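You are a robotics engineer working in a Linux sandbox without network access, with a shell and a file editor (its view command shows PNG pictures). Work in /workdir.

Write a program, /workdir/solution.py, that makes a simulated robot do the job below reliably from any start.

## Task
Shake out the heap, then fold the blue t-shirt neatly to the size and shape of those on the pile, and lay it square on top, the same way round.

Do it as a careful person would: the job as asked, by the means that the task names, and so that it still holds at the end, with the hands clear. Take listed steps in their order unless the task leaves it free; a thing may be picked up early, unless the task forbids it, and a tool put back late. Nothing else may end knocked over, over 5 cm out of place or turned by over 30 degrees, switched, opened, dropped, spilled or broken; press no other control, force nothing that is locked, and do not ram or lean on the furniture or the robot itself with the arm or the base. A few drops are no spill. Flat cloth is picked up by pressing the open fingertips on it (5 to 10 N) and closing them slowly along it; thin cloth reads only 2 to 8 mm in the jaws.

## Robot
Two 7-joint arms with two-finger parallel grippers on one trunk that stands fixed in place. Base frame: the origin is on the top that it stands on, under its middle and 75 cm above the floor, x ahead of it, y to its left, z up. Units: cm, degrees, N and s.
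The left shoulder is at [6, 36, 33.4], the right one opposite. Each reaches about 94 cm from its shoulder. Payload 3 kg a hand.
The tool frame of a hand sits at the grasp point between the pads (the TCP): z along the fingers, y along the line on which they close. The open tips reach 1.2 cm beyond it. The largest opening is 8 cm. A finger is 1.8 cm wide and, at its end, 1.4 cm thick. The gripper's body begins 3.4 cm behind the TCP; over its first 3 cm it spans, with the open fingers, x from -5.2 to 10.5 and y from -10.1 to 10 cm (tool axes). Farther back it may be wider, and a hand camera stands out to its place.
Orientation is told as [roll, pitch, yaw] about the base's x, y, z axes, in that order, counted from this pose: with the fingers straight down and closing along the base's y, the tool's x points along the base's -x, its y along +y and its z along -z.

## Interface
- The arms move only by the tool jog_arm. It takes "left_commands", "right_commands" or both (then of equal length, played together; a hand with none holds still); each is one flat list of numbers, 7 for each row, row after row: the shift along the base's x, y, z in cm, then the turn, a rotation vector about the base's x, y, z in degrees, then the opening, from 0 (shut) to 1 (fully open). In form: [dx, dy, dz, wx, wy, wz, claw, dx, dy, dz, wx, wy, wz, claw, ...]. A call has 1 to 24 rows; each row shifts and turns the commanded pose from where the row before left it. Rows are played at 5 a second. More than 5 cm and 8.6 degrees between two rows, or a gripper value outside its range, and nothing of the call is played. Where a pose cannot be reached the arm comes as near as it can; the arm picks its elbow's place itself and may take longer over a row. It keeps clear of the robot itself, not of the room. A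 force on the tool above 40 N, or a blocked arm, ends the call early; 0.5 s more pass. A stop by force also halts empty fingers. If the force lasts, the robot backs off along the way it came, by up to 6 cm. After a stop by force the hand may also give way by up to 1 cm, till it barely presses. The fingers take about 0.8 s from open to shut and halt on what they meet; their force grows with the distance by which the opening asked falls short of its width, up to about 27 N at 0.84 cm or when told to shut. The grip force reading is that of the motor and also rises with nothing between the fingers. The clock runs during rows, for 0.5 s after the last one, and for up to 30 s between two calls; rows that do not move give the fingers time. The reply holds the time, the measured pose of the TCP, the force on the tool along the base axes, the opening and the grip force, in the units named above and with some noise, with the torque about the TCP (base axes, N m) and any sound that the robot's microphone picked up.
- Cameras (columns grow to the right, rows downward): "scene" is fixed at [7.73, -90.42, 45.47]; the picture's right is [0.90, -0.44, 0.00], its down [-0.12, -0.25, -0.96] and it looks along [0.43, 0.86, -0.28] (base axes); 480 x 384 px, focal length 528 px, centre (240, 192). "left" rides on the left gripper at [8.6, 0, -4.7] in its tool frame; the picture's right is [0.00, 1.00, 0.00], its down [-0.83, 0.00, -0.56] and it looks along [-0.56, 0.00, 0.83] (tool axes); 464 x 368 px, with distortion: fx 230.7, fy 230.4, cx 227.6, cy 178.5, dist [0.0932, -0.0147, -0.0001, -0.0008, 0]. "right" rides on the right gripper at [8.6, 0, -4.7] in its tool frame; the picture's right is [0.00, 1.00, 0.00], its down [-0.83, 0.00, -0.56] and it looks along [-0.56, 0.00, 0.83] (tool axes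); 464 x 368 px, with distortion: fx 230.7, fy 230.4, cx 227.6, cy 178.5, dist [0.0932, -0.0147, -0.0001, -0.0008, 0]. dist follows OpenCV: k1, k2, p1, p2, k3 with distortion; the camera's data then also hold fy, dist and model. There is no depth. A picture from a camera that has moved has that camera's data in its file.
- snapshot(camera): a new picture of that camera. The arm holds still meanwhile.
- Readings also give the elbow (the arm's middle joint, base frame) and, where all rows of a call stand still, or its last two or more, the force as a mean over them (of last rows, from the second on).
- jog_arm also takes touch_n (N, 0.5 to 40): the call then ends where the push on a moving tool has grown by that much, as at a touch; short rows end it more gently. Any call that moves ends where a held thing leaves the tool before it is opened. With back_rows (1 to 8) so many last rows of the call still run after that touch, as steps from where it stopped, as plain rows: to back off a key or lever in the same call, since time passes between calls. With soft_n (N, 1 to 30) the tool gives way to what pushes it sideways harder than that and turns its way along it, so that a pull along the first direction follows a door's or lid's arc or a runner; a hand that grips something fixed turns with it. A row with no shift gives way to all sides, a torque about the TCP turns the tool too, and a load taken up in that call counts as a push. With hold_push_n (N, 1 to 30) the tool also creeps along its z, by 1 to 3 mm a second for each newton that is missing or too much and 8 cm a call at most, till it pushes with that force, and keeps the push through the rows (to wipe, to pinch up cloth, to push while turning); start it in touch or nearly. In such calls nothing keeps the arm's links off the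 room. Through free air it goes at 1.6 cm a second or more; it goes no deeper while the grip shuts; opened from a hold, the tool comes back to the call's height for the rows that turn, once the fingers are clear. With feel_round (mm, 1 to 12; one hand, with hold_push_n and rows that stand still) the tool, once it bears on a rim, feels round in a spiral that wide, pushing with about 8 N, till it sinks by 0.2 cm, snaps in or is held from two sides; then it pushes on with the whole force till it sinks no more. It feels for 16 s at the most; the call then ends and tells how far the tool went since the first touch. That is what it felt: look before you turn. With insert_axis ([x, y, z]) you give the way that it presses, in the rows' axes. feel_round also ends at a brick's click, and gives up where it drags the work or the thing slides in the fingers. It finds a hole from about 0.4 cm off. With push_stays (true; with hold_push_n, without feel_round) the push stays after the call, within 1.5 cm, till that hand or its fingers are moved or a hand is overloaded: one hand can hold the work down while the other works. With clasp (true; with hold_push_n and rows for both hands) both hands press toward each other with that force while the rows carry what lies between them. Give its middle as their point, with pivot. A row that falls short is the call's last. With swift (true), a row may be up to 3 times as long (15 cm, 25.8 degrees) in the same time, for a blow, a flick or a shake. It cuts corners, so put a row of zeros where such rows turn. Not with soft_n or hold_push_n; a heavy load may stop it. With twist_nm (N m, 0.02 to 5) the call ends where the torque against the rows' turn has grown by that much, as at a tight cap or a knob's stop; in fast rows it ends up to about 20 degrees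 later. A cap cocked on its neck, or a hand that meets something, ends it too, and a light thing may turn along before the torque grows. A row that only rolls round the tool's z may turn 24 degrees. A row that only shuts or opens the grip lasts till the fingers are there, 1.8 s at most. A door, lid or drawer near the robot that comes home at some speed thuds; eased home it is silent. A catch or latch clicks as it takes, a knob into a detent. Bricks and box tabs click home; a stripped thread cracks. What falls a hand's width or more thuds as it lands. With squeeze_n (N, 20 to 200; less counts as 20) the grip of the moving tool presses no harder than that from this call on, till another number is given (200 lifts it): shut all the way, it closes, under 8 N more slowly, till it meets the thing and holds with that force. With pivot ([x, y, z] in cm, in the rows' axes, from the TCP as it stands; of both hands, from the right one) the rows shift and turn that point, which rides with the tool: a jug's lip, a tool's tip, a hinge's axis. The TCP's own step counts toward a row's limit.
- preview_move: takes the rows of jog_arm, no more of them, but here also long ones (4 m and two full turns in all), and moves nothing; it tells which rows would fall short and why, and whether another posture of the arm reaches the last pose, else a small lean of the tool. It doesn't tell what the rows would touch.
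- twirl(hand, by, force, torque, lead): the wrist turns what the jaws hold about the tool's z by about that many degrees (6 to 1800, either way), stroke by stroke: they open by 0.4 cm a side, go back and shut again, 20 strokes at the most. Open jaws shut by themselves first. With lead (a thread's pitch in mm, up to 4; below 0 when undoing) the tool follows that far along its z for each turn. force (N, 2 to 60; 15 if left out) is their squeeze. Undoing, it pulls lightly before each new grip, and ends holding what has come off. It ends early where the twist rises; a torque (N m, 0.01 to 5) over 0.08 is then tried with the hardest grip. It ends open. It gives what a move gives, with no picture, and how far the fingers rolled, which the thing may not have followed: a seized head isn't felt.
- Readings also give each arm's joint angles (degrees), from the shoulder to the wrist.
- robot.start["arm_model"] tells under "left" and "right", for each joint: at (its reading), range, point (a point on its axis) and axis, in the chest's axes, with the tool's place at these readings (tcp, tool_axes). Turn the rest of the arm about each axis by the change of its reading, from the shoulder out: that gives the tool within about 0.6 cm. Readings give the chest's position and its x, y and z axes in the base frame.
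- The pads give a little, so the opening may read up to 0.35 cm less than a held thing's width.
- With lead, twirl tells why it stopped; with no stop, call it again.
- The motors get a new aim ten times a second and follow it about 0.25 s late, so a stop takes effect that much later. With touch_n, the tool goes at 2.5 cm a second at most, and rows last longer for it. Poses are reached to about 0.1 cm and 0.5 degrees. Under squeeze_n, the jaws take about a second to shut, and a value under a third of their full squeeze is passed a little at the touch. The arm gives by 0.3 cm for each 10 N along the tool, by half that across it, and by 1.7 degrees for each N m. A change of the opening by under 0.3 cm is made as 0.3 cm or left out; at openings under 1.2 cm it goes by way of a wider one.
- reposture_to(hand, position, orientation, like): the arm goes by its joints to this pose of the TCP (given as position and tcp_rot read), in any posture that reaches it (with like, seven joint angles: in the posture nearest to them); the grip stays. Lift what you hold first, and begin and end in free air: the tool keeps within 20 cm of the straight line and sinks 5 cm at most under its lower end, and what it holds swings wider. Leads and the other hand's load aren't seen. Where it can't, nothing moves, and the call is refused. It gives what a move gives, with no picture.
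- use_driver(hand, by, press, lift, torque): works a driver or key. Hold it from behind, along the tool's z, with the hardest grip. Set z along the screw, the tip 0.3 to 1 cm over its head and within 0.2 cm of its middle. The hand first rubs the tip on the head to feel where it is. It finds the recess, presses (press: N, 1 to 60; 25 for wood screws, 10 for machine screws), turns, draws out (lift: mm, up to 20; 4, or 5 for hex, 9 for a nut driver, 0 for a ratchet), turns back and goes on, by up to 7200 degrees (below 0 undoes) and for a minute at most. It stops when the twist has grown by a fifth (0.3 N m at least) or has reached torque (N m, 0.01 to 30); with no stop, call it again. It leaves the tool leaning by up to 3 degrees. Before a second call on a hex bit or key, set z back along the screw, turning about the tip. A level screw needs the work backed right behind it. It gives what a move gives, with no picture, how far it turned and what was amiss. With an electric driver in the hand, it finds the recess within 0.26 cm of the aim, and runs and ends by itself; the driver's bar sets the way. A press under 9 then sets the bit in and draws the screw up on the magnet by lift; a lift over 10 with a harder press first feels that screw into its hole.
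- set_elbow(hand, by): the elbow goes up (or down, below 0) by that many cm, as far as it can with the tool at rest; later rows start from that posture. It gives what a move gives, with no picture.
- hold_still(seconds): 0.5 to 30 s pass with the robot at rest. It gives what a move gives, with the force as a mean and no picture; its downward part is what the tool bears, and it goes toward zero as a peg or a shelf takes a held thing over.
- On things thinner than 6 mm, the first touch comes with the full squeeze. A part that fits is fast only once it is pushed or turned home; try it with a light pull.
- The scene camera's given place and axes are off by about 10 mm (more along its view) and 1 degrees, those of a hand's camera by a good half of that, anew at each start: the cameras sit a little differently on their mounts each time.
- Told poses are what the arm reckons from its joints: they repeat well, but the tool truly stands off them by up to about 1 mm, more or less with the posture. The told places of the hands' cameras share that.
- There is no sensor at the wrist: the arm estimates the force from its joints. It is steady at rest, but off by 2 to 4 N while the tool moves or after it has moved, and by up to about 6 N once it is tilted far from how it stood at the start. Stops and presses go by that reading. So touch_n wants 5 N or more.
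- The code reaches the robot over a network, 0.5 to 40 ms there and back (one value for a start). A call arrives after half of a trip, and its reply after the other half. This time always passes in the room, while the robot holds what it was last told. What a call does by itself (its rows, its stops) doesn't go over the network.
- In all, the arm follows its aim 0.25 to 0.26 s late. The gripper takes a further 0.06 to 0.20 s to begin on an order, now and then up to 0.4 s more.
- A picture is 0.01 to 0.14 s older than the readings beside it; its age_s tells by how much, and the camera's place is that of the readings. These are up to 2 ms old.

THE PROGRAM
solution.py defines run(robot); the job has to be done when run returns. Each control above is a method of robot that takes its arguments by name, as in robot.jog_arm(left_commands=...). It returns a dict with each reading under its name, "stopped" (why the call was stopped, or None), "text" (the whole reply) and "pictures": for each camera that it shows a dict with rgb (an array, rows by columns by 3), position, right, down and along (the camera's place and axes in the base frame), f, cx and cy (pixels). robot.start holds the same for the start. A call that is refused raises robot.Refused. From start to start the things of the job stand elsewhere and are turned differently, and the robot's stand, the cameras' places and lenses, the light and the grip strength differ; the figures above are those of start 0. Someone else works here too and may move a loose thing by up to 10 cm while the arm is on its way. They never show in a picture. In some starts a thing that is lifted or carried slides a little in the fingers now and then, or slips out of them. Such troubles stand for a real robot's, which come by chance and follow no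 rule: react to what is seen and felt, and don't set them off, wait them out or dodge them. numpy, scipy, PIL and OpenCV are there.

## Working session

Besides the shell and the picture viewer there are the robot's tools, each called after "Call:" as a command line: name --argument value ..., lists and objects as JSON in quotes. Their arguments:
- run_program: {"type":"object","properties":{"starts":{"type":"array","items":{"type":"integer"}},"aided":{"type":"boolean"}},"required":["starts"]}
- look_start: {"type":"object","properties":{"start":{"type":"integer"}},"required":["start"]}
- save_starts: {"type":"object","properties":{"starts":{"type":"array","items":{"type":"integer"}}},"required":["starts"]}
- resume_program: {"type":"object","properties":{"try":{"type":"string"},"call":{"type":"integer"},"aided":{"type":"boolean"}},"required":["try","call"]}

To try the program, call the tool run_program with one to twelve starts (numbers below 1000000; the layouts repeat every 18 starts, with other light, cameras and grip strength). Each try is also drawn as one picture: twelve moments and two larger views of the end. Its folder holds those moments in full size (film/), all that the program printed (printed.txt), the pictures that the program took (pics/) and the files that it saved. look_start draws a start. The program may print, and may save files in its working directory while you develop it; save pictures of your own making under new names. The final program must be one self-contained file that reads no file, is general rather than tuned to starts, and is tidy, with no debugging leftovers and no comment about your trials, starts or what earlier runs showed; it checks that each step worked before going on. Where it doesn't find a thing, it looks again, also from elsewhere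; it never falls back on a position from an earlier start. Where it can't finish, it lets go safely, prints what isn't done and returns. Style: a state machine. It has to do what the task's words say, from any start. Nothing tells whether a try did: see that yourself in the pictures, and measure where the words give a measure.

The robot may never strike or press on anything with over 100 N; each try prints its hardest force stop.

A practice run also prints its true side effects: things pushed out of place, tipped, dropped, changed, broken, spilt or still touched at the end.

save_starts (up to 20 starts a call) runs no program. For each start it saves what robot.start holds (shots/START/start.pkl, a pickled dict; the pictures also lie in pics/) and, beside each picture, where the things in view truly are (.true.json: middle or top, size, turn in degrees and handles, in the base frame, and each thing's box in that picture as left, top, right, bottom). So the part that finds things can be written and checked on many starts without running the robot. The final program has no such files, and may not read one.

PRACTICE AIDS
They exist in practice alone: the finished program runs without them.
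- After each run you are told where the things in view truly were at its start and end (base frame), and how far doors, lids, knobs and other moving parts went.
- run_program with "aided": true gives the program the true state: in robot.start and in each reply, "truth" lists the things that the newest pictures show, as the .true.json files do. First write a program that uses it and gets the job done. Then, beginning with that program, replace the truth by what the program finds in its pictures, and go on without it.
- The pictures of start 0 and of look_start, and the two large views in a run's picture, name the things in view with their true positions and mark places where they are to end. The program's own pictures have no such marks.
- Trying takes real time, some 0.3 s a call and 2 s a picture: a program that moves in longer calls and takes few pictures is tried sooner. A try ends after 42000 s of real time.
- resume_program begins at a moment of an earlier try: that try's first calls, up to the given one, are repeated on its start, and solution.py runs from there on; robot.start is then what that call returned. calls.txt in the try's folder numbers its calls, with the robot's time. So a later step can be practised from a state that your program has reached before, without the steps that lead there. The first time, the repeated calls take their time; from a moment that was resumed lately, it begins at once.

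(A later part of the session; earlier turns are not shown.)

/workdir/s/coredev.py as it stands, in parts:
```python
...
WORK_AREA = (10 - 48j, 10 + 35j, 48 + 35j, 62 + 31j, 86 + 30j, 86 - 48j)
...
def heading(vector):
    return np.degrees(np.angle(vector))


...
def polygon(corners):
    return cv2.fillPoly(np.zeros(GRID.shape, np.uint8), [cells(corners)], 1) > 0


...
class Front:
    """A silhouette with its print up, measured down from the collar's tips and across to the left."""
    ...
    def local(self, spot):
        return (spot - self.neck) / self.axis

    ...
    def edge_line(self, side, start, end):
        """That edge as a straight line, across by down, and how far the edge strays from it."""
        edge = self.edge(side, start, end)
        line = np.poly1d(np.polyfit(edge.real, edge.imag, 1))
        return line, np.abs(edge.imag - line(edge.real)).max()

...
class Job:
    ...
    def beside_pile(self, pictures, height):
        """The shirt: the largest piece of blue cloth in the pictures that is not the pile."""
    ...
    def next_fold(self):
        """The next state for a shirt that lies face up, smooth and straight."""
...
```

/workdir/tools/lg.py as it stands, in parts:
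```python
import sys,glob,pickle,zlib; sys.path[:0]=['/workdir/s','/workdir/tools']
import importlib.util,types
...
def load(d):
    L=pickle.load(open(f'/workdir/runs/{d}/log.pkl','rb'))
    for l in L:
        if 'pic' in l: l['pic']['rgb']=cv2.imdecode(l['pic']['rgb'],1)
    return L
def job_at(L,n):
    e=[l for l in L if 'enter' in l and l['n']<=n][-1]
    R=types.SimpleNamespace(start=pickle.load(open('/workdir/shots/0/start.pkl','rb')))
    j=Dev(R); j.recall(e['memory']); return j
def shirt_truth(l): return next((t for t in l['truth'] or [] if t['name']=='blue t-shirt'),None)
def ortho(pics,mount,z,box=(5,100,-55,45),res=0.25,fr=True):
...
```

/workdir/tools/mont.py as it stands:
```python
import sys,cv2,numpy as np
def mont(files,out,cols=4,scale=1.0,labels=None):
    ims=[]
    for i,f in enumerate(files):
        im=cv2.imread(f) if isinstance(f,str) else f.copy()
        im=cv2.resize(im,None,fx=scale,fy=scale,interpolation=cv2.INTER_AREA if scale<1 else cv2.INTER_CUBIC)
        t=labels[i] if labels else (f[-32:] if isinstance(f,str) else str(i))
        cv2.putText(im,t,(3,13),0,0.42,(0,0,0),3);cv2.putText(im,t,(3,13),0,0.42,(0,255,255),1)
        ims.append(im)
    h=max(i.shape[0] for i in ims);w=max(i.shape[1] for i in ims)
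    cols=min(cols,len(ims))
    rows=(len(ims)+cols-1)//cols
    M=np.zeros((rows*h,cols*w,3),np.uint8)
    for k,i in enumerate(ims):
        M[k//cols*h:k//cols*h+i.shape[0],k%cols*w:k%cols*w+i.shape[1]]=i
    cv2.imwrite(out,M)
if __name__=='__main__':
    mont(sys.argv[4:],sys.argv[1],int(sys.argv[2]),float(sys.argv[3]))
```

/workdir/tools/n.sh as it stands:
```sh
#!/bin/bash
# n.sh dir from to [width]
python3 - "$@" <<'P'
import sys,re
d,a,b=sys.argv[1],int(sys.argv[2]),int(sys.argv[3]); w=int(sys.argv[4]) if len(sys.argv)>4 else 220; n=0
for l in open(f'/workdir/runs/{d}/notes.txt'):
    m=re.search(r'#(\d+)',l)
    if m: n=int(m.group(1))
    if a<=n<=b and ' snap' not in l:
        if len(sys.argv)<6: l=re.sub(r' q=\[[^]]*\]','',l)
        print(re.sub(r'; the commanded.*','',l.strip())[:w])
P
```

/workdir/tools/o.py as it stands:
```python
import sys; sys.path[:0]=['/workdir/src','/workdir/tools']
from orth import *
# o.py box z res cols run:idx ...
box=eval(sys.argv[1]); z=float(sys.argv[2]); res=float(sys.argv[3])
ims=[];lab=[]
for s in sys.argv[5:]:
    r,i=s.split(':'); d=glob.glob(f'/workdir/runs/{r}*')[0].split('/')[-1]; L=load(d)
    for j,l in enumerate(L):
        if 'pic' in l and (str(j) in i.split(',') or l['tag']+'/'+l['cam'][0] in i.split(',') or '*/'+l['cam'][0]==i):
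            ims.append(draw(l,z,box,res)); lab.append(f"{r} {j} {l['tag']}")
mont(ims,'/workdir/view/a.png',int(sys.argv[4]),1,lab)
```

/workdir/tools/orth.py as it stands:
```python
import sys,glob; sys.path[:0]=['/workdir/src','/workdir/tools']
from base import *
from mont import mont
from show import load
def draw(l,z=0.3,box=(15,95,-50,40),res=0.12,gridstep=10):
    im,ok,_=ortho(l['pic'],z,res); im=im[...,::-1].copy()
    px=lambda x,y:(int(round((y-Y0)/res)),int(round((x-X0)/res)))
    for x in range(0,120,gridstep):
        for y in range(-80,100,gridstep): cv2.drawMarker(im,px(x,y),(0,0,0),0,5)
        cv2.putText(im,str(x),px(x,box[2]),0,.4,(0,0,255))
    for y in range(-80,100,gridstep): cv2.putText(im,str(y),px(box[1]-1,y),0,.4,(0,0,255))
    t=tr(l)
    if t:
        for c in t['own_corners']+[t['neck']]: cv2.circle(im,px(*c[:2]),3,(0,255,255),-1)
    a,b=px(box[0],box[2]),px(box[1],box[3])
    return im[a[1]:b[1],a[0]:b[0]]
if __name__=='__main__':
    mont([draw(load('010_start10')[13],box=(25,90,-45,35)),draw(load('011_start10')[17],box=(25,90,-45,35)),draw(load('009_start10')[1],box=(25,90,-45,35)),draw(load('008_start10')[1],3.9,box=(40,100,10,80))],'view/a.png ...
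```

```bash
cd /workdir && tools/n.sh 027_start54 30 135 | grep -v -E "l\[(39|38.9|39.1|47|46.9|47.1)[.0-9]*,(3.0|2.9|3.1)"
```

```text
STATE shake after #30 t=29 grips=None pile=[(56.4, 55.8), -5.0]
#31 jog n=5S dt=2.7 t=31 re=1 l[34.9,51.9,39.9][-1,0,-20] F=[-1,-1,0] o=8.00 r[41.2,-31.0,12.4][0,0,60] F=[0,1,0] o=5.00
#32 jog n=3 dt=1.1 t=32 re=5 r[41.1,-31.1,2.3][0,0,59] F=[-1,1,0] o=5.00
#33 jog n=7H dt=3.1 t=36 re=69 r[41.2,-31.1,0.8][0,0,59] F=[-1,4,6] o=0.63
#34 jog n=14S dt=4.7 t=40 re=158 r[48.9,-4.0,81.7][-12,-26,62] F=[0,2,0] o=0.63 SHORT  reach, approached as far as the arm can: row 12 (row 12: the arm is stretched; short by 5.2 cm and 6.0 degrees) right joints allow a 
#35 jog n=23S dt=6.0 t=46 re=139 r[82.1,-27.1,2.8][0,0,59] F=[0,1,0] o=0.61
#36 jog n=3 dt=1.7 t=48 re=33 r[82.0,-27.0,8.8][0,0,59] F=[0,1,0] o=5.02
STATE assess after #36 t=48 grips= pile=[(56.4, 55.8), -5.0]
STATE shake after #42 t=52 grips=None pile=[(56.4, 55.8), -5.0]
#43 jog n=7S dt=3.9 t=56 re=2 l[35.0,52.1,39.9][0,0,-20] F=[-1,-1,-1] o=8.00 r[37.0,25.9,11.9][0,0,128] F=[0,1,0] o=4.98
#44 jog n=3 dt=1.8 t=58 re=18 r[36.9,26.1,1.9][0,0,128] F=[0,1,0] o=4.98
#45 jog n=7H dt=3.5 t=61 re=65 r[36.9,26.2,0.7][0,0,128] F=[0,1,6] o=0.38
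#46 jog n=14S dt=4.1 t=65 re=64 r[49.4,-4.2,81.7][-29,0,128] F=[0,2,0] o=0.36 SHORT  reach, approached as far as the arm can: row 12 (row 12: the arm is stretched; short by 4.8 cm and 6.0 degrees) right joints allow a tu
#47 jog n=23S dt=5.8 t=71 re=77 r[81.9,-27.1,2.8][0,0,128] F=[0,2,1] o=0.36
#48 jog n=3 dt=1.5 t=73 re=24 r[82.0,-27.0,8.8][0,0,128] F=[0,1,0] o=4.96
STATE assess after #48 t=73 grips= pile=[(56.4, 55.8), -5.0]
STATE spread after #54 t=77 grips={'left': (30.7, 18.4), 'right': (85.6, -31.7)} pile=[(56.4, 55.8), -5.0]
#55 jog n=6S dt=3.2 t=80 re=2 l[30.7,18.4,12.1][-1,6,-43] F=[-3,0,-1] o=5.00 r[85.6,-31.7,11.9][-5,5,137] F=[0,2,0] o=4.98
#56 jog n=3 dt=1.2 t=81 re=10 l[30.8,18.4,2.0][-1,7,-42] F=[-2,-1,0] o=5.00 r[85.6,-31.7,2.1][-5,5,137] F=[0,1,-1] o=4.98
#57 jog n=7H dt=2.9 t=84 re=52 l[30.7,18.4,0.9][-1,7,-42] F=[-4,0,7] o=0.70 r[85.8,-31.7,0.8][-5,5,137] F=[-4,0,7] o=0.21
#58 jog n=11S dt=3.5 t=88 re=66 l[59.9,28.1,58.9][0,0,-90] F=[-3,1,-1] o=0.63 r[60.0,-40.0,58.9][0,0,90] F=[1,2,-2] o=0.19
#59 jog n=1 dt=0.7 t=88 re=11 l[59.9,29.4,59.0][0,0,-90] F=[-3,-2,-1] o=0.63 r[60.0,-41.3,58.9][0,0,90] F=[0,4,0] o=0.19
#60 jog n=1 dt=0.8 t=89 re=11 l[59.9,30.1,59.0][0,0,-90] F=[-2,-2,-1] o=0.63 r[60.1,-42.0,58.9][0,0,90] F=[0,3,0] o=0.19
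#61 jog n=1 dt=0.7 t=90 re=12 l[59.9,30.8,58.9][0,0,-90] F=[-2,0,-1] o=0.63 r[60.0,-42.6,59.0][0,0,90] F=[0,3,-1] o=0.19
#62 jog n=1 dt=0.9 t=91 re=13 l[60.0,32.0,58.9][0,0,-90] F=[-2,0,0] o=0.63 r[60.0,-44.0,58.9][0,0,90] F=[1,3,0] o=0.19
#63 jog n=1 dt=0.7 t=92 re=10 l[59.9,33.3,58.9][0,0,-90] F=[-2,-2,-1] o=0.63 r[60.0,-45.2,59.0][0,0,90] F=[0,4,-1] o=0.19
#64 jog n=18S dt=5.1 t=97 re=106 l[36.1,32.5,2.8][-9,1,-90] F=[-1,-1,0] o=0.61 r[36.0,-44.6,2.7][6,-2,90] F=[1,2,0] o=0.19
#65 jog n=3 dt=1.7 t=98 re=22 l[36.0,32.6,8.8][-9,1,-90] F=[-3,-1,-1] o=5.04 r[35.9,-44.5,8.8][6,-1,90] F=[1,3,-1] o=5.00
STATE assess after #65 t=98 grips= pile=[(56.4, 55.8), -5.0]
STATE spread after #71 t=102 grips={'left': (36.8, 33.0), 'right': (73.3, -14.3)} pile=[(56.4, 55.8), -5.0]
#72 jog n=6S dt=3.7 t=106 re=2 l[36.9,32.9,11.9][-4,3,-52] F=[-2,1,0] o=5.00 r[73.3,-14.2,11.9][0,0,128] F=[-1,1,0] o=5.00
#73 jog n=3 dt=1.9 t=108 re=19 l[36.8,33.1,1.9][-4,3,-53] F=[-2,1,0] o=5.00 r[73.4,-14.3,1.9][0,0,128] F=[0,0,0] o=5.00
#74 jog n=7H dt=3.6 t=112 re=60 l[36.8,33.2,1.3][-4,3,-52] F=[0,0,7] o=0.34 r[73.5,-14.2,0.8][0,0,128] F=[-1,2,8] o=0.36
#75 jog n=10S dt=3.5 t=115 re=70 l[59.9,23.1,59.0][0,0,-90] F=[-3,-1,-1] o=0.32 r[59.9,-35.0,58.8][0,0,90] F=[0,2,-1] o=0.34
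#76 jog n=1 dt=1.5 t=117 re=29 l[60.0,24.3,59.0][0,0,-90] F=[-2,0,-1] o=0.32 r[59.9,-36.4,58.8][0,0,90] F=[0,2,-1] o=0.34
#77 jog n=1 dt=0.7 t=117 re=11 l[59.9,25.6,58.9][0,0,-90] F=[-2,-1,-2] o=0.32 r[59.9,-37.6,58.8][0,0,90] F=[0,2,-1] o=0.34
#78 jog n=1 dt=0.7 t=118 re=12 l[59.9,26.3,59.0][0,0,-90] F=[-2,0,0] o=0.32 r[59.9,-38.3,58.9][0,0,90] F=[0,2,-1] o=0.34
#79 jog n=1 dt=0.7 t=119 re=10 l[59.9,27.5,59.0][0,0,-90] F=[-1,-2,-1] o=0.32 r[59.9,-39.6,58.8][0,0,90] F=[0,4,0] o=0.34
#80 jog n=18S dt=4.2 t=123 re=70 l[36.0,26.9,2.8][-5,2,-91] F=[0,0,0] o=0.30 r[36.0,-38.8,2.8][9,-1,90] F=[1,2,1] o=0.34
#81 jog n=3 dt=1.8 t=125 re=26 l[36.0,26.9,8.8][-5,2,-91] F=[0,0,-1] o=4.96 r[36.0,-38.8,8.8][9,-1,90] F=[0,2,-1] o=5.00
STATE assess after #81 t=125 grips= pile=[(56.4, 55.8), -5.0]
STATE lay_flat after #87 t=129 grips={'left': (79.7, 15.6), 'right': (82.5, -29.1)} pile=[(56.4, 55.8), -5.0]
#88 jog n=5S dt=3.4 t=132 re=2 l[79.6,15.6,11.7][0,0,-86] F=[-3,1,1] o=3.95 r[82.5,-29.1,11.7][0,0,94] F=[0,2,1] o=4.01
#89 jog n=3 dt=1.1 t=133 re=8 l[79.8,15.5,1.8][0,0,-86] F=[-3,0,0] o=3.95 r[82.5,-29.2,1.7][0,0,94] F=[0,2,0] o=4.01
#90 jog n=7H dt=3.3 t=137 re=55 l[79.9,15.4,0.8][0,0,-87] F=[-4,2,8] o=0.44 r[82.6,-29.1,0.8][0,0,94] F=[-1,2,7] o=0.42
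#91 jog n=9S dt=2.6 t=139 re=40 l[33.8,22.4,67.6][0,0,-90] F=[-2,-1,0] o=0.44 r[33.9,-22.3,67.7][0,0,90] F=[1,2,-1] o=0.36
#92 jog n=21S dt=5.6 t=145 re=83 l[77.0,22.4,1.8][0,0,-90] F=[-3,1,1] o=0.44 r[77.1,-22.4,1.9][0,0,90] F=[-1,2,-1] o=0.36
#93 jog n=3 dt=2.5 t=147 re=24 l[77.0,22.3,7.8][0,0,-90] F=[-1,0,0] o=3.53 r[77.0,-22.4,7.7][0,0,90] F=[0,2,0] o=3.46
STATE assess after #93 t=147 grips= pile=[(56.4, 55.8), -5.0]
#95 rep n=0 dt=2.3 t=152 re=2 r[39.1,-45.0,40.1][0,0,20] F=[0,0,1] o=7.94
STATE fold_side after #100 t=154 grips={'left': (80.0, 13.3), 'right': (21.6, 19.1)} pile=[(56.4, 55.8), -5.0]
#101 jog n=10S dt=5.7 t=160 re=4 l[79.3,13.1,12.7][0,0,178] F=[-1,-1,0] o=4.01 r[21.5,19.1,11.6][0,0,-6] F=[0,2,0] o=3.95 SHORT oached as far as the arm can: row 10 (row 10: the arm would meet the other arm; short by 1.3
#102 jog n=4 dt=2.1 t=162 re=14 l[80.1,13.3,1.7][0,0,175] F=[-3,0,0] o=4.01 r[21.6,19.1,1.6][0,0,-6] F=[0,1,0] o=3.95
#103 jog n=7H dt=6.7 t=169 re=107 l[80.2,13.3,0.8][0,0,175] F=[-3,-2,8] o=0.32 r[21.6,19.4,0.6][0,0,-6] F=[-3,0,8] o=0.34
#104 jog n=21 dt=5.6 t=174 re=81 l[80.7,12.9,0.8][1,4,175] F=[-2,-1,-1] o=0.27 r[20.8,18.9,0.9][0,0,-6] F=[0,0,1] o=0.34
#105 jog n=3 dt=1.5 t=176 re=18 l[80.7,12.9,6.8][1,4,174] F=[0,0,0] o=3.48 r[20.8,18.8,6.9][0,0,-6] F=[0,1,0] o=3.46
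STATE assess after #105 t=176 grips= pile=[(56.4, 55.8), -5.0]
#106 jog n=11S dt=2.0 t=178 re=3 l[76.6,11.8,17.9][1,1,-167] F=[-2,1,-1] o=3.97 r[20.8,18.8,13.2][0,0,-6] F=[-1,2,-1] o=3.95 SHORT proached as far as the arm can: row 2 (row 2: the arm would meet the other arm; short by 
#108 rep n=0 dt=4.5 t=188 re=3 r[39.0,-45.0,40.0][0,0,20] F=[0,2,0] o=3.95
STATE fold_side after #113 t=190 grips={'right': (78.7, -12.7), 'left': (19.9, -6.8)} pile=[(56.4, 55.8), -5.0]
#114 jog n=8S dt=3.6 t=194 re=2 l[19.8,-6.8,11.7][0,0,-6] F=[-1,-1,0] o=3.97 r[78.7,-12.7,11.6][0,0,175] F=[0,1,0] o=3.95
#115 jog n=3 dt=1.1 t=195 re=3 l[19.9,-6.8,1.7][0,0,-6] F=[-1,-1,-1] o=3.97 r[78.7,-12.7,1.8][0,0,174] F=[-1,2,1] o=3.95
#116 jog n=7H dt=3.3 t=198 re=37 l[19.9,-6.9,0.7][0,0,-6] F=[-5,0,9] o=0.34 r[78.8,-12.7,0.9][0,0,174] F=[-1,2,8] o=0.30
#117 jog n=21 dt=4.7 t=203 re=69 l[19.1,-6.2,1.0][0,0,-6] F=[-3,2,1] o=0.34 r[79.4,-12.3,1.2][0,0,174] F=[0,3,2] o=0.30
#118 jog n=3 dt=1.7 t=204 re=21 l[19.1,-6.2,6.8][0,0,-6] F=[-1,0,-2] o=3.55 r[79.3,-12.3,7.1][0,0,174] F=[0,1,-1] o=3.51
STATE assess after #118 t=204 grips= pile=[(56.4, 55.8), -5.0]
STATE fold_bottom after #124 t=209 grips={'left': (52.6, 12.7), 'right': (51.1, -8.2)} pile=[(56.4, 55.8), -5.0]
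#125 jog n=5S dt=2.7 t=211 re=1 l[52.6,12.7,12.0][0,0,-94] F=[-4,-1,-1] o=3.95 r[51.1,-8.2,12.0][0,1,86] F=[0,1,0] o=4.01
#126 jog n=3 dt=1.1 t=212 re=4 l[52.6,12.6,1.9][0,0,-94] F=[-3,-1,-2] o=3.95 r[51.2,-8.2,1.9][0,0,86] F=[0,1,1] o=4.01
#127 jog n=7H dt=6.7 t=219 re=100 l[52.7,12.6,0.7][0,0,-94] F=[-4,2,8] o=0.32 r[51.2,-8.2,1.0][0,-1,86] F=[-1,2,8] o=0.44
#128 jog n=23S dt=5.1 t=224 re=70 l[52.1,12.9,1.0][0,0,-94] F=[-5,1,3] o=0.29 r[50.6,-8.4,1.4][0,0,86] F=[-2,2,4] o=0.42
#129 jog n=3 dt=2.4 t=227 re=30 l[52.0,13.0,7.0][0,0,-94] F=[-2,0,-2] o=3.50 r[50.6,-8.4,7.2][0,0,86] F=[0,1,-1] o=3.51
STATE assess after #129 t=227 grips= pile=[(56.4, 55.8), -5.0]
STATE fetch_pile after #135 t=231 grips={'left': (52.6, 12.7), 'right': (51.1, -8.2)} pile=[(56.4, 55.8), -5.0]
END t=231 home=[(56.4, 55.8), -5.0] pile=[(56.4, 55.8), -5.0] size=(36.7, 27.8) zt=-0.73 mount=[[0.31, 0.42, -0.38, -0.11, 0.64, 0.15], [0.02, 0.03, 5.26]]
```

```bash
cd /workdir && cat > tools/z.py <<'E'
"""z.py box res cols dir:n,n ... : zoomed overview orthos with enhanced contrast"""
import sys; sys.path.insert(0,'/workdir/tools')
from lg import *
box=eval(sys.argv[1]); res=float(sys.argv[2]); ims=[];labs=[]
for a in sys.argv[4:]:
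    d,ns=a.split(':'); r,s=d.split('_'); d=f'{r}_start{s}'; L=load(d)
    for n in ns.split(','):
        n,_,h=n.partition('@'); n=int(n)
        P=[l for l in L if 'pic' in l and l['n']<=n][-2:]; j=job_at(L,n)
        if P[1]['n']-P[0]['n']>4: P=P[1:]
        im,px=ortho([p['pic'] for p in P],j.camera.mount,j.arms.table_z+float(h or 0.6),box,res)
        f=im.astype(np.float32); g=cv2.GaussianBlur(f,(0,0),3/res); im=np.clip(f+1.5*(cv2.GaussianBlur(f,(0,0),.2/res)-g).mean(2,keepdims=True).clip(-15,15),0,255).astype(np.uint8)
        t=shirt_truth(P[0]) or shirt_truth(P[-1])
        if t:
            for c,col in zip(t['own_corners']+[t['neck']],[(0,255,255)]*2+[(255,0,255)]*2+[(255,255,255)]): cv2.circle(im,px(complex(*c[:2])),2,col,-1)
        for h,g in (j.grips or {}).items(): cv2.drawMarker(im,px(g),(0,0,255) if h=='right' else (0,255,0),1,7,1)
        ims.append(im); labs.append(f'{s}#{n}')
mont(ims,'/workdir/view/a.png',int(sys.argv[3]),1,labs)
E
python3 tools/z.py "(10,90,-38,38)" 0.18 4 027_54:87,100,113,124,135 027_60:100,114,150 027_64:81,96,136 027_56:150
cat > /tmp/a.py <<'E'
import sys; sys.path.insert(0,'/workdir/tools')
from lg import *
for s,ns in ((54,(100,113,124,135)),(60,(114,126,138,150)),(64,(96,109,136))):
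    L=load(f'027_start{s}')
    for n in ns:
        j=job_at(L,n); P=[l['pic'] for l in L if 'pic' in l and l['n']<=n][-2:]
        j.shirt=j.beside_pile(P,0.6); f=Front(j.shirt.mask,j.shirt.print)
        print(s,n,rr(j.shirt.print),'axis',rr(heading(f.axis)),'neck',rr(f.neck),'tips',rr([f.local(t) for t in f.tips]),'emb',rr(f.local(f.emblem)),'len',rr(f.length),[(rr(l(38)),rr(l(66)),rr(st)) for l,st in (f.edge_line(sd,38,max(40,f.length-4)) for sd in (1,-1))], j.next_fold() and 1, rr(j.grips))
E
python3 /tmp/a.py
```

```text
54 100 [(36.3, 4.3), -4.1] axis -4.4 neck (14.5, 6.1) tips [(0.2, 7.4), (-0.2, -7.4)] emb (21.8, -0.1) len 67.0 [(23.4, 23.1, 0.4), (-25.0, -25.4, 0.3)] 1 {'left': (80.0, 13.3), 'right': (21.6, 19.1)}
54 113 [(36.6, 5.3), -3.7] axis -3.7 neck (14.7, 6.8) tips [(0.1, 7.0), (-0.1, -7.0)] emb (21.9, -0.0) len 66.4 [(12.8, 11.0, 0.3), (-24.7, -25.1, 0.3)] 1 {'right': (78.7, -12.7), 'left': (19.9, -6.8)}
54 124 [(36.0, 5.0), -5.2] axis -5.0 neck (14.3, 6.8) tips [(0.1, 7.2), (-0.1, -7.2)] emb (21.9, 0.1) len 65.5 [(11.1, 12.7, 0.6), (-13.7, -14.1, 0.2)] 1 {'left': (52.6, 12.7), 'right': (51.1, -8.2)}
54 135 [(35.7, 3.8), -4.6] axis -3.8 neck (14.6, 4.9) tips [(0.0, 7.3), (-0.0, -7.3)] emb (21.2, 0.3) len 38.8 [(10.1, -189.8, 2.2), (-10.5, 206.2, 2.3)] 1 {'left': (52.6, 12.7), 'right': (51.1, -8.2)}
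60 114 [(33.8, 0.5), -1.0] axis -2.2 neck (14.7, 1.7) tips [(-0.5, 7.2), (0.5, -7.2)] emb (19.1, -0.4) len 65.2 [(24.9, 26.2, 0.6), (-24.0, -22.0, 0.3)] None {'left': (77.5, 23.2), 'right': (78.1, -20.9)}
60 126 [(33.8, -0.3), -0.3] axis -1.7 neck (14.3, 0.8) tips [(0.0, 7.3), (-0.0, -7.3)] emb (19.5, -0.5) len 65.8 [(25.2, 25.7, 0.4), (-23.7, -22.7, 0.4)] None {'left': (78.4, 21.5), 'right': (77.2, -22.3)}
60 138 [(33.9, 0.0), 0.1] axis -1.1 neck (15.5, 0.8) tips [(-0.3, 7.5), (0.3, -7.5)] emb (18.5, -0.4) len 64.9 [(25.1, 25.2, 0.5), (-24.0, -22.7, 0.3)] None {'left': (77.5, 22.6), 'right': (78.1, -21.5)}
60 150 [(33.9, -0.2), 0.1] axis -1.7 neck (15.7, 0.9) tips [(-0.4, 7.5), (0.4, -7.5)] emb (18.2, -0.6) len 64.6 [(25.0, 25.6, 0.3), (-24.1, -22.4, 0.3)] None {'left': (77.5, 22.3), 'right': (78.1, -21.8)}
64 96 [(33.0, 2.5), 1.6] axis 2.9 neck (15.9, 1.3) tips [(-0.4, 5.9), (0.4, -5.9)] emb (17.1, 0.4) len 63.7 [(20.5, 18.2, 0.5), (-27.5, -29.1, 0.3)] None {'left': (76.3, 20.2), 'right': (76.9, -22.7)}
64 109 [(33.8, 5.7), -0.2] axis 1.0 neck (15.9, 5.1) tips [(-0.7, 5.7), (0.7, -5.7)] emb (17.9, 0.3) len 64.0 [(20.2, 17.8, 0.3), (-28.7, -30.4, 0.3)] None {'left': (78.7, 21.5), 'right': (77.5, -22.6)}
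64 136 [(34.4, 6.9), -1.7] axis -2.1 neck (16.1, 7.7) tips [(-0.2, 4.5), (0.2, -4.5)] emb (18.3, -0.1) len 64.6 [(19.7, 19.1, 0.3), (-29.2, -29.3, 0.3)] None {'left': (77.5, 22.9), 'right': (77.5, -22.4)}
```

View /workdir/view/a.png

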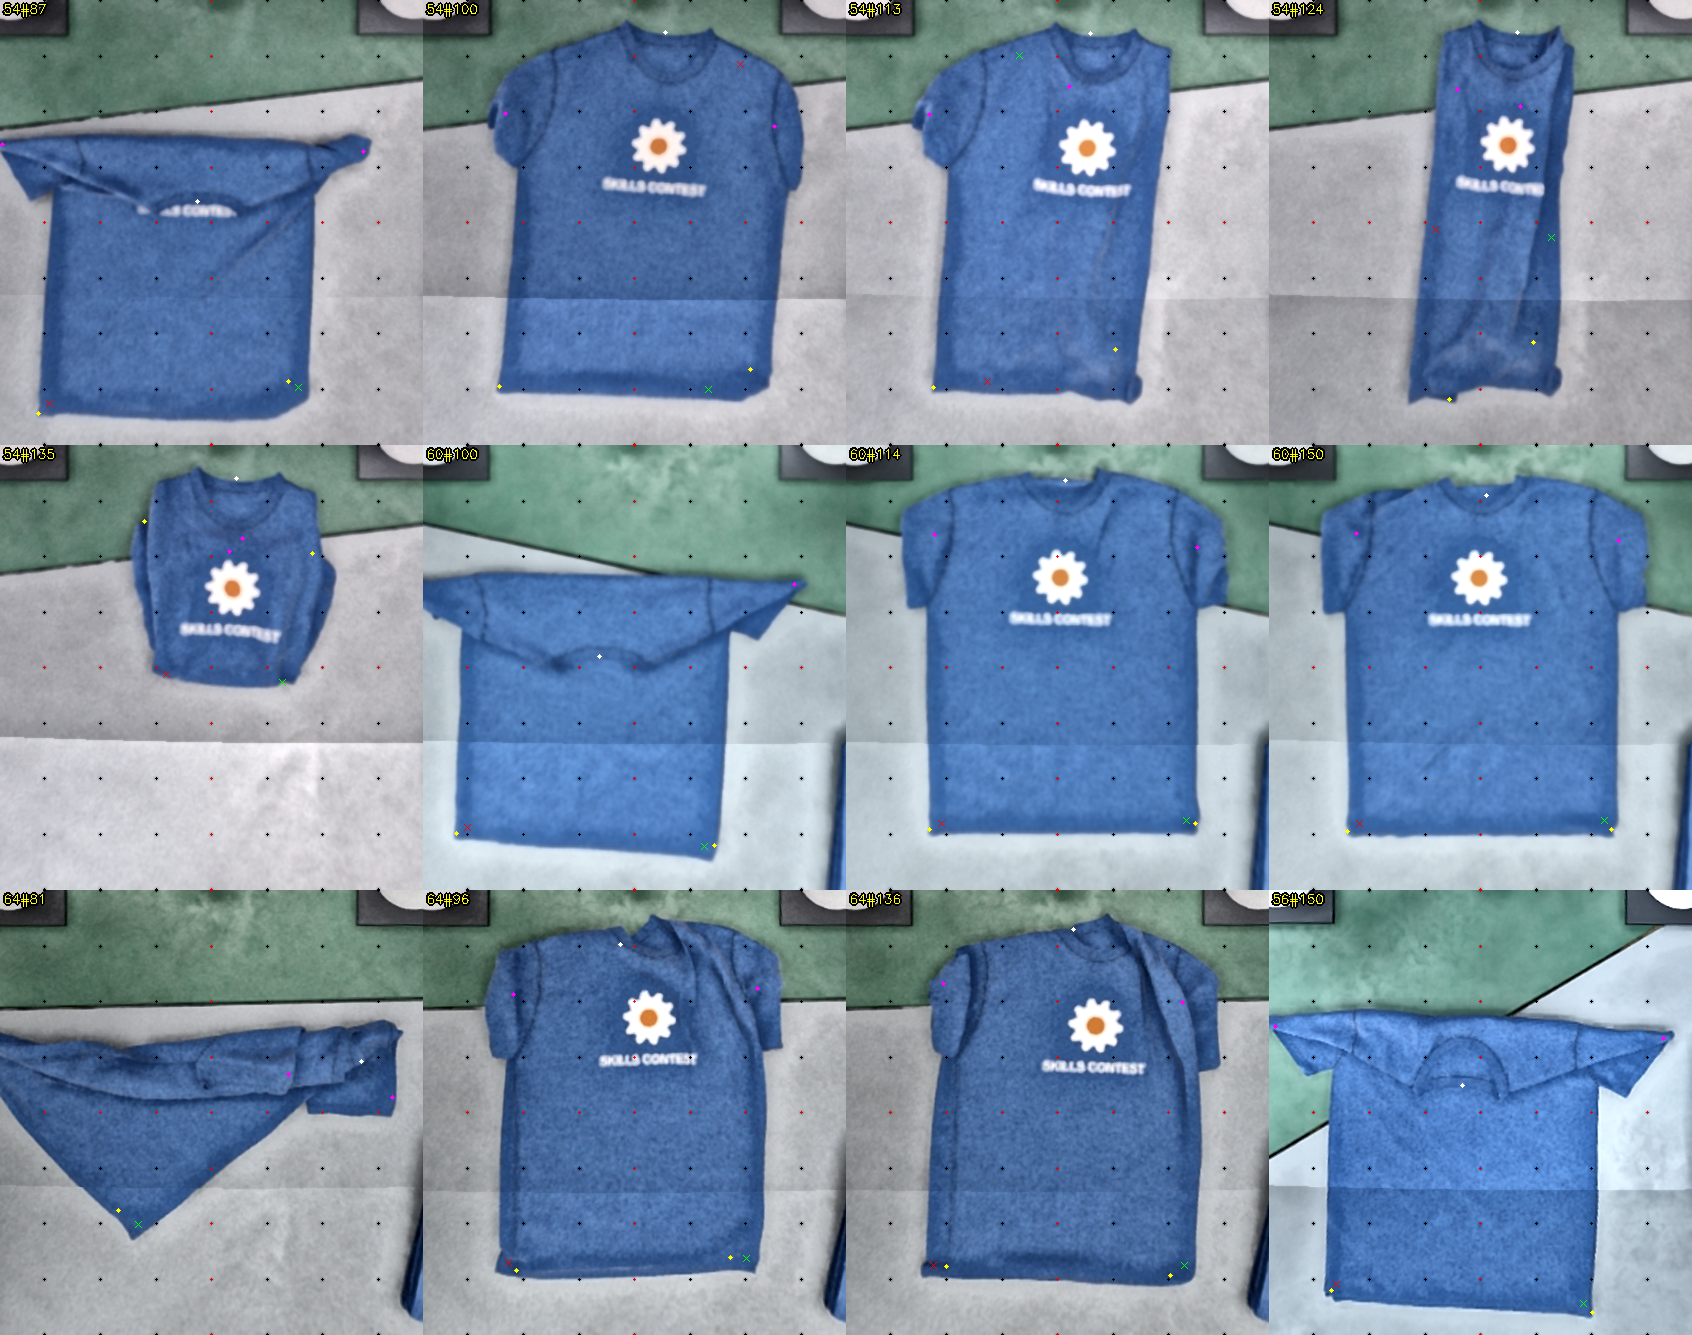

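```bash
cd /workdir && ls src; sed -E 's/ q=\[[^]]*\]//g; s/; the commanded.*//; s/err=0\.[0-3]\/[01] //g; s/, /,/g' runs/015_start10/notes.txt | cut -c1-200; ls runs/015_start10/pics runs/027_start54/film; python3 tools/o.py "(10,90,-30,30)" 1 0.2 5 "015:*/l" "016:*/l"
```

```text
base.py
e1.py
e10.py
e11.py
e12.py
e13.py
e14.py
e2.py
e3.py
e4.py
e5.py
e6.py
e7.py
e8.py
e9.py
lib1.py
lib2.py
pinch down n=12S dt=3.1 t=117.5 real=7 l[24,-15,2,-2,0,0] F=[-1,1,1] o=3.99/0 r[83,-16,2,179,4,1] F=[2,0,0] o=3.99/0
pinch shut n=4 dt=6.1 t=123.6 real=67 l[24,-15,1,-2,0,0] F=[0,0,8] o=0.42/10 r[83,-16,1,179,4,1] err=0.5/0 F=[1,1,7] o=0.48/24
height [1.39,1.4]
B up n=7S dt=2.1 t=125.7 real=23 l[27,11,25,-2,0,0] err=0.4/0 F=[1,-2,0] o=0.42/10 r[84,-3,12,179,16,7] err=0.6/0 F=[1,1,-3] o=0.46/24
SNAP scene B up 3 [[[85.3,-7.1,6.4],[82.1,1.7,1.2],[32.5,-5.5,1.0],[30.3,4.9,4.3]],[21.0,10.9,9.7],0.29]
B down n=10 dt=2.6 t=128.3 real=32 l[24,-15,2,-2,0,0] F=[1,1,1] o=0.42/10 r[84,-17,2,179,8,2] F=[1,1,1] o=0.46/24
release n=3 dt=1.5 t=129.8 real=17 l[24,-15,7,-2,0,0] F=[0,0,1] o=3.53/0 r[84,-17,7,179,7,2] F=[0,0,-1] o=3.46/0
look n=10S dt=2.7 t=132.5 real=5 l[48,18,58,0,-20,0] F=[0,1,-1] o=8.00/0 r[48,-18,58,0,-20,0] F=[0,0,0] o=7.98/0
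SNAP left B 7 [[[86.4,-11.5,0.1],[82.5,1.1,1.1],[33.0,-6.7,0.9],[31.2,0.1,0.7]],[19.6,-1.3,0.1],0.54]
SNAP right B 8 [[[86.4,-11.5,0.1],[82.5,1.1,1.1],[33.0,-6.7,0.9],[31.2,0.1,0.7]],[19.6,-1.3,0.1],0.54]
pinch down n=8S dt=2.3 t=134.8 real=7 l[56,10,2,-91,0,0] F=[0,2,2] o=3.99/0 r[55,-13,2,88,0,0] F=[0,1,0] o=3.97/0
pinch shut n=4 dt=6.2 t=141.0 real=75 l[56,9,1,-91,0,0] err=0.7/0 F=[-1,0,8] o=0.29/17 r[55,-13,2,88,0,0] err=0.5/0 F=[1,0,8] o=0.34/37
height [1.42,1.64]
C up n=8S dt=2.5 t=143.5 real=30 l[27,11,30,-92,0,0] err=0.4/0 F=[0,0,0] o=0.29/16 r[26,-12,30,88,0,0] err=0.5/0 F=[1,2,-2] o=0.34/37
SNAP scene C up 12 [[[32.6,-12.4,0.1],[33.7,3.5,0.4],[26.1,-5.0,5.7],[24.8,0.9,4.0]],[19.7,-0.7,0.1],0.14]
C down n=11 dt=2.9 t=146.4 real=38 l[58,10,2,-92,0,0] F=[-1,1,1] o=0.29/16 r[57,-13,2,88,0,0] F=[-1,1,2] o=0.34/37
release n=3 dt=1.6 t=148.0 real=20 l[58,10,7,-92,0,0] F=[0,0,2] o=3.51/0 r[57,-13,7,88,0,0] F=[1,2,-1] o=3.53/0
look n=5S dt=1.7 t=149.7 real=2 l[40,18,58,0,-20,0] F=[1,1,-1] o=8.00/0 r[40,-18,58,0,-20,0] F=[-1,1,-1] o=8.00/0
SNAP left C 16 [[[39.3,-12.0,0.1],[42.1,3.0,0.3],[35.8,-5.4,1.8],[33.4,0.6,1.4]],[23.7,-1.9,0.1],0.31]
SNAP right C 17 [[[39.3,-12.0,0.1],[42.1,3.0,0.3],[35.8,-5.4,1.8],[33.4,0.6,1.4]],[23.7,-1.9,0.1],0.31]
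SNAP scene C 18 [[[39.3,-12.0,0.1],[42.1,3.0,0.3],[35.8,-5.4,1.8],[33.4,0.6,1.4]],[23.7,-1.9,0.1],0.31]
runs/015_start10/pics:
079_right.json
079_right.png
085_scene.json
085_scene.png
090_left.json
090_left.png
091_right.json
091_right.png
096_scene.json
096_scene.png
100_left.json
100_left.png
101_right.json
101_right.png
102_scene.json
102_scene.png

runs/027_start54/film:
00_0s.png
01_17s.png
02_28s.png
03_52s.png
04_71s.png
05_90s.png
06_102s.png
07_123s.png
08_147s.png
09_178s.png
10_198s.png
11_232s.png
```

View /workdir/view/a.png

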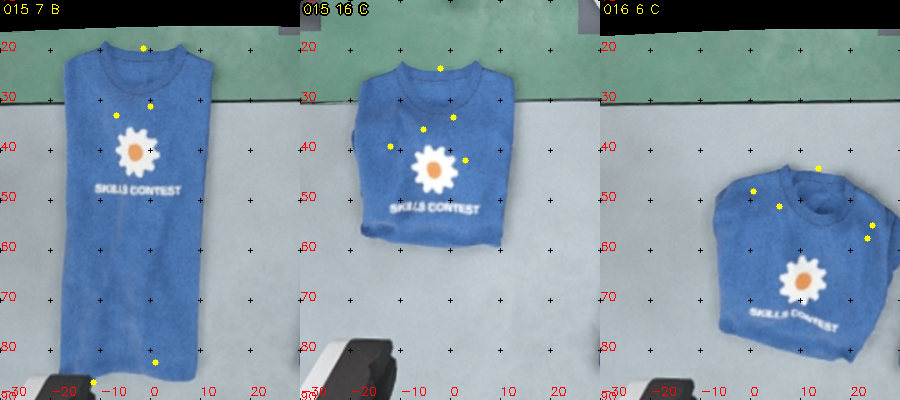

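```bash
cd /workdir && cat > /tmp/a.py <<'E'
import sys; sys.path.insert(0,'/workdir/tools')
from lg import *
L=load('027_start54')
for l in L:
    if 'pic' in l and l['n'] in(100,113,124,135): print(l['n'],l['truth'])
L=load('027_start63'); j=job_at(L,33); P=[l['pic'] for l in L if 'pic' in l]
j.shirt=j.beside_pile(P[:2],2)
im,px=ortho(P[:4],j.camera.mount,0,(0,118,-80,100),0.3)
im[j.table&~ndimage.binary_erosion(j.table)]=(0,0,255)
w=polygon(WORK_AREA); im[w&~ndimage.binary_erosion(w)]=(0,255,255)
cv2.imwrite('view/a.png',im)
E
python3 /tmp/a.py
```

```text
100 [{'name': 'blue t-shirt', 'centre': [46.3, 2.6, -0.2], 'corners': [[23.2, -23.0, 0.2], [79.5, -24.4, -0.2], [78.3, 23.6, 0.8], [22.3, 25.8, -0.5]], 'top_z': 2.8, 'own_corners': [[79.5, -24.4, -0.2], [76.5, 20.9, -0.6], [32.6, 25.1, -0.7], [30.3, -23.3, -0.1]], 'lies_open': 0.89, 'neck': [15.8, 5.6, -0.6]}]
113 [{'name': 'blue t-shirt', 'centre': [45.2, -0.8, 0.1], 'corners': [[23.3, -21.9, 0.1], [79.7, -22.3, -0.1], [81.3, 14.2, -0.6], [18.7, 20.2, 0.4]], 'top_z': 2.7, 'own_corners': [[79.7, -22.3, -0.1], [72.8, 10.4, -0.6], [25.5, 2.2, 0.4], [30.5, -23.0, 0.0]], 'lies_open': 0.71, 'neck': [16.0, 6.0, -0.6]}]
124 [{'name': 'blue t-shirt', 'centre': [45.3, 2.4, 0.3], 'corners': [[15.8, -6.4, 0.9], [81.1, -12.7, 1.3], [79.9, 13.5, -0.6], [14.6, 13.9, 0.9]], 'top_z': 3.2, 'own_corners': [[81.8, -5.6, -0.6], [71.6, 9.6, -0.6], [26.0, -4.1, -0.6], [29.0, 7.1, 0.9]], 'lies_open': 0.47, 'neck': [15.7, 6.6, -0.6]}]
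135 [{'name': 'blue t-shirt', 'centre': [34.9, 3.0, 0.8], 'corners': [[16.4, -9.5, 0.7], [49.4, -10.6, 0.1], [52.5, 14.5, 0.1], [18.4, 18.6, 0.2]], 'top_z': 4.6, 'own_corners': [[23.6, -12.1, 0.4], [29.5, 18.1, -0.6], [29.1, 3.2, -0.5], [26.7, 5.5, 0.3]], 'lies_open': 0.34, 'neck': [16.0, 4.4, -0.6]}]
```

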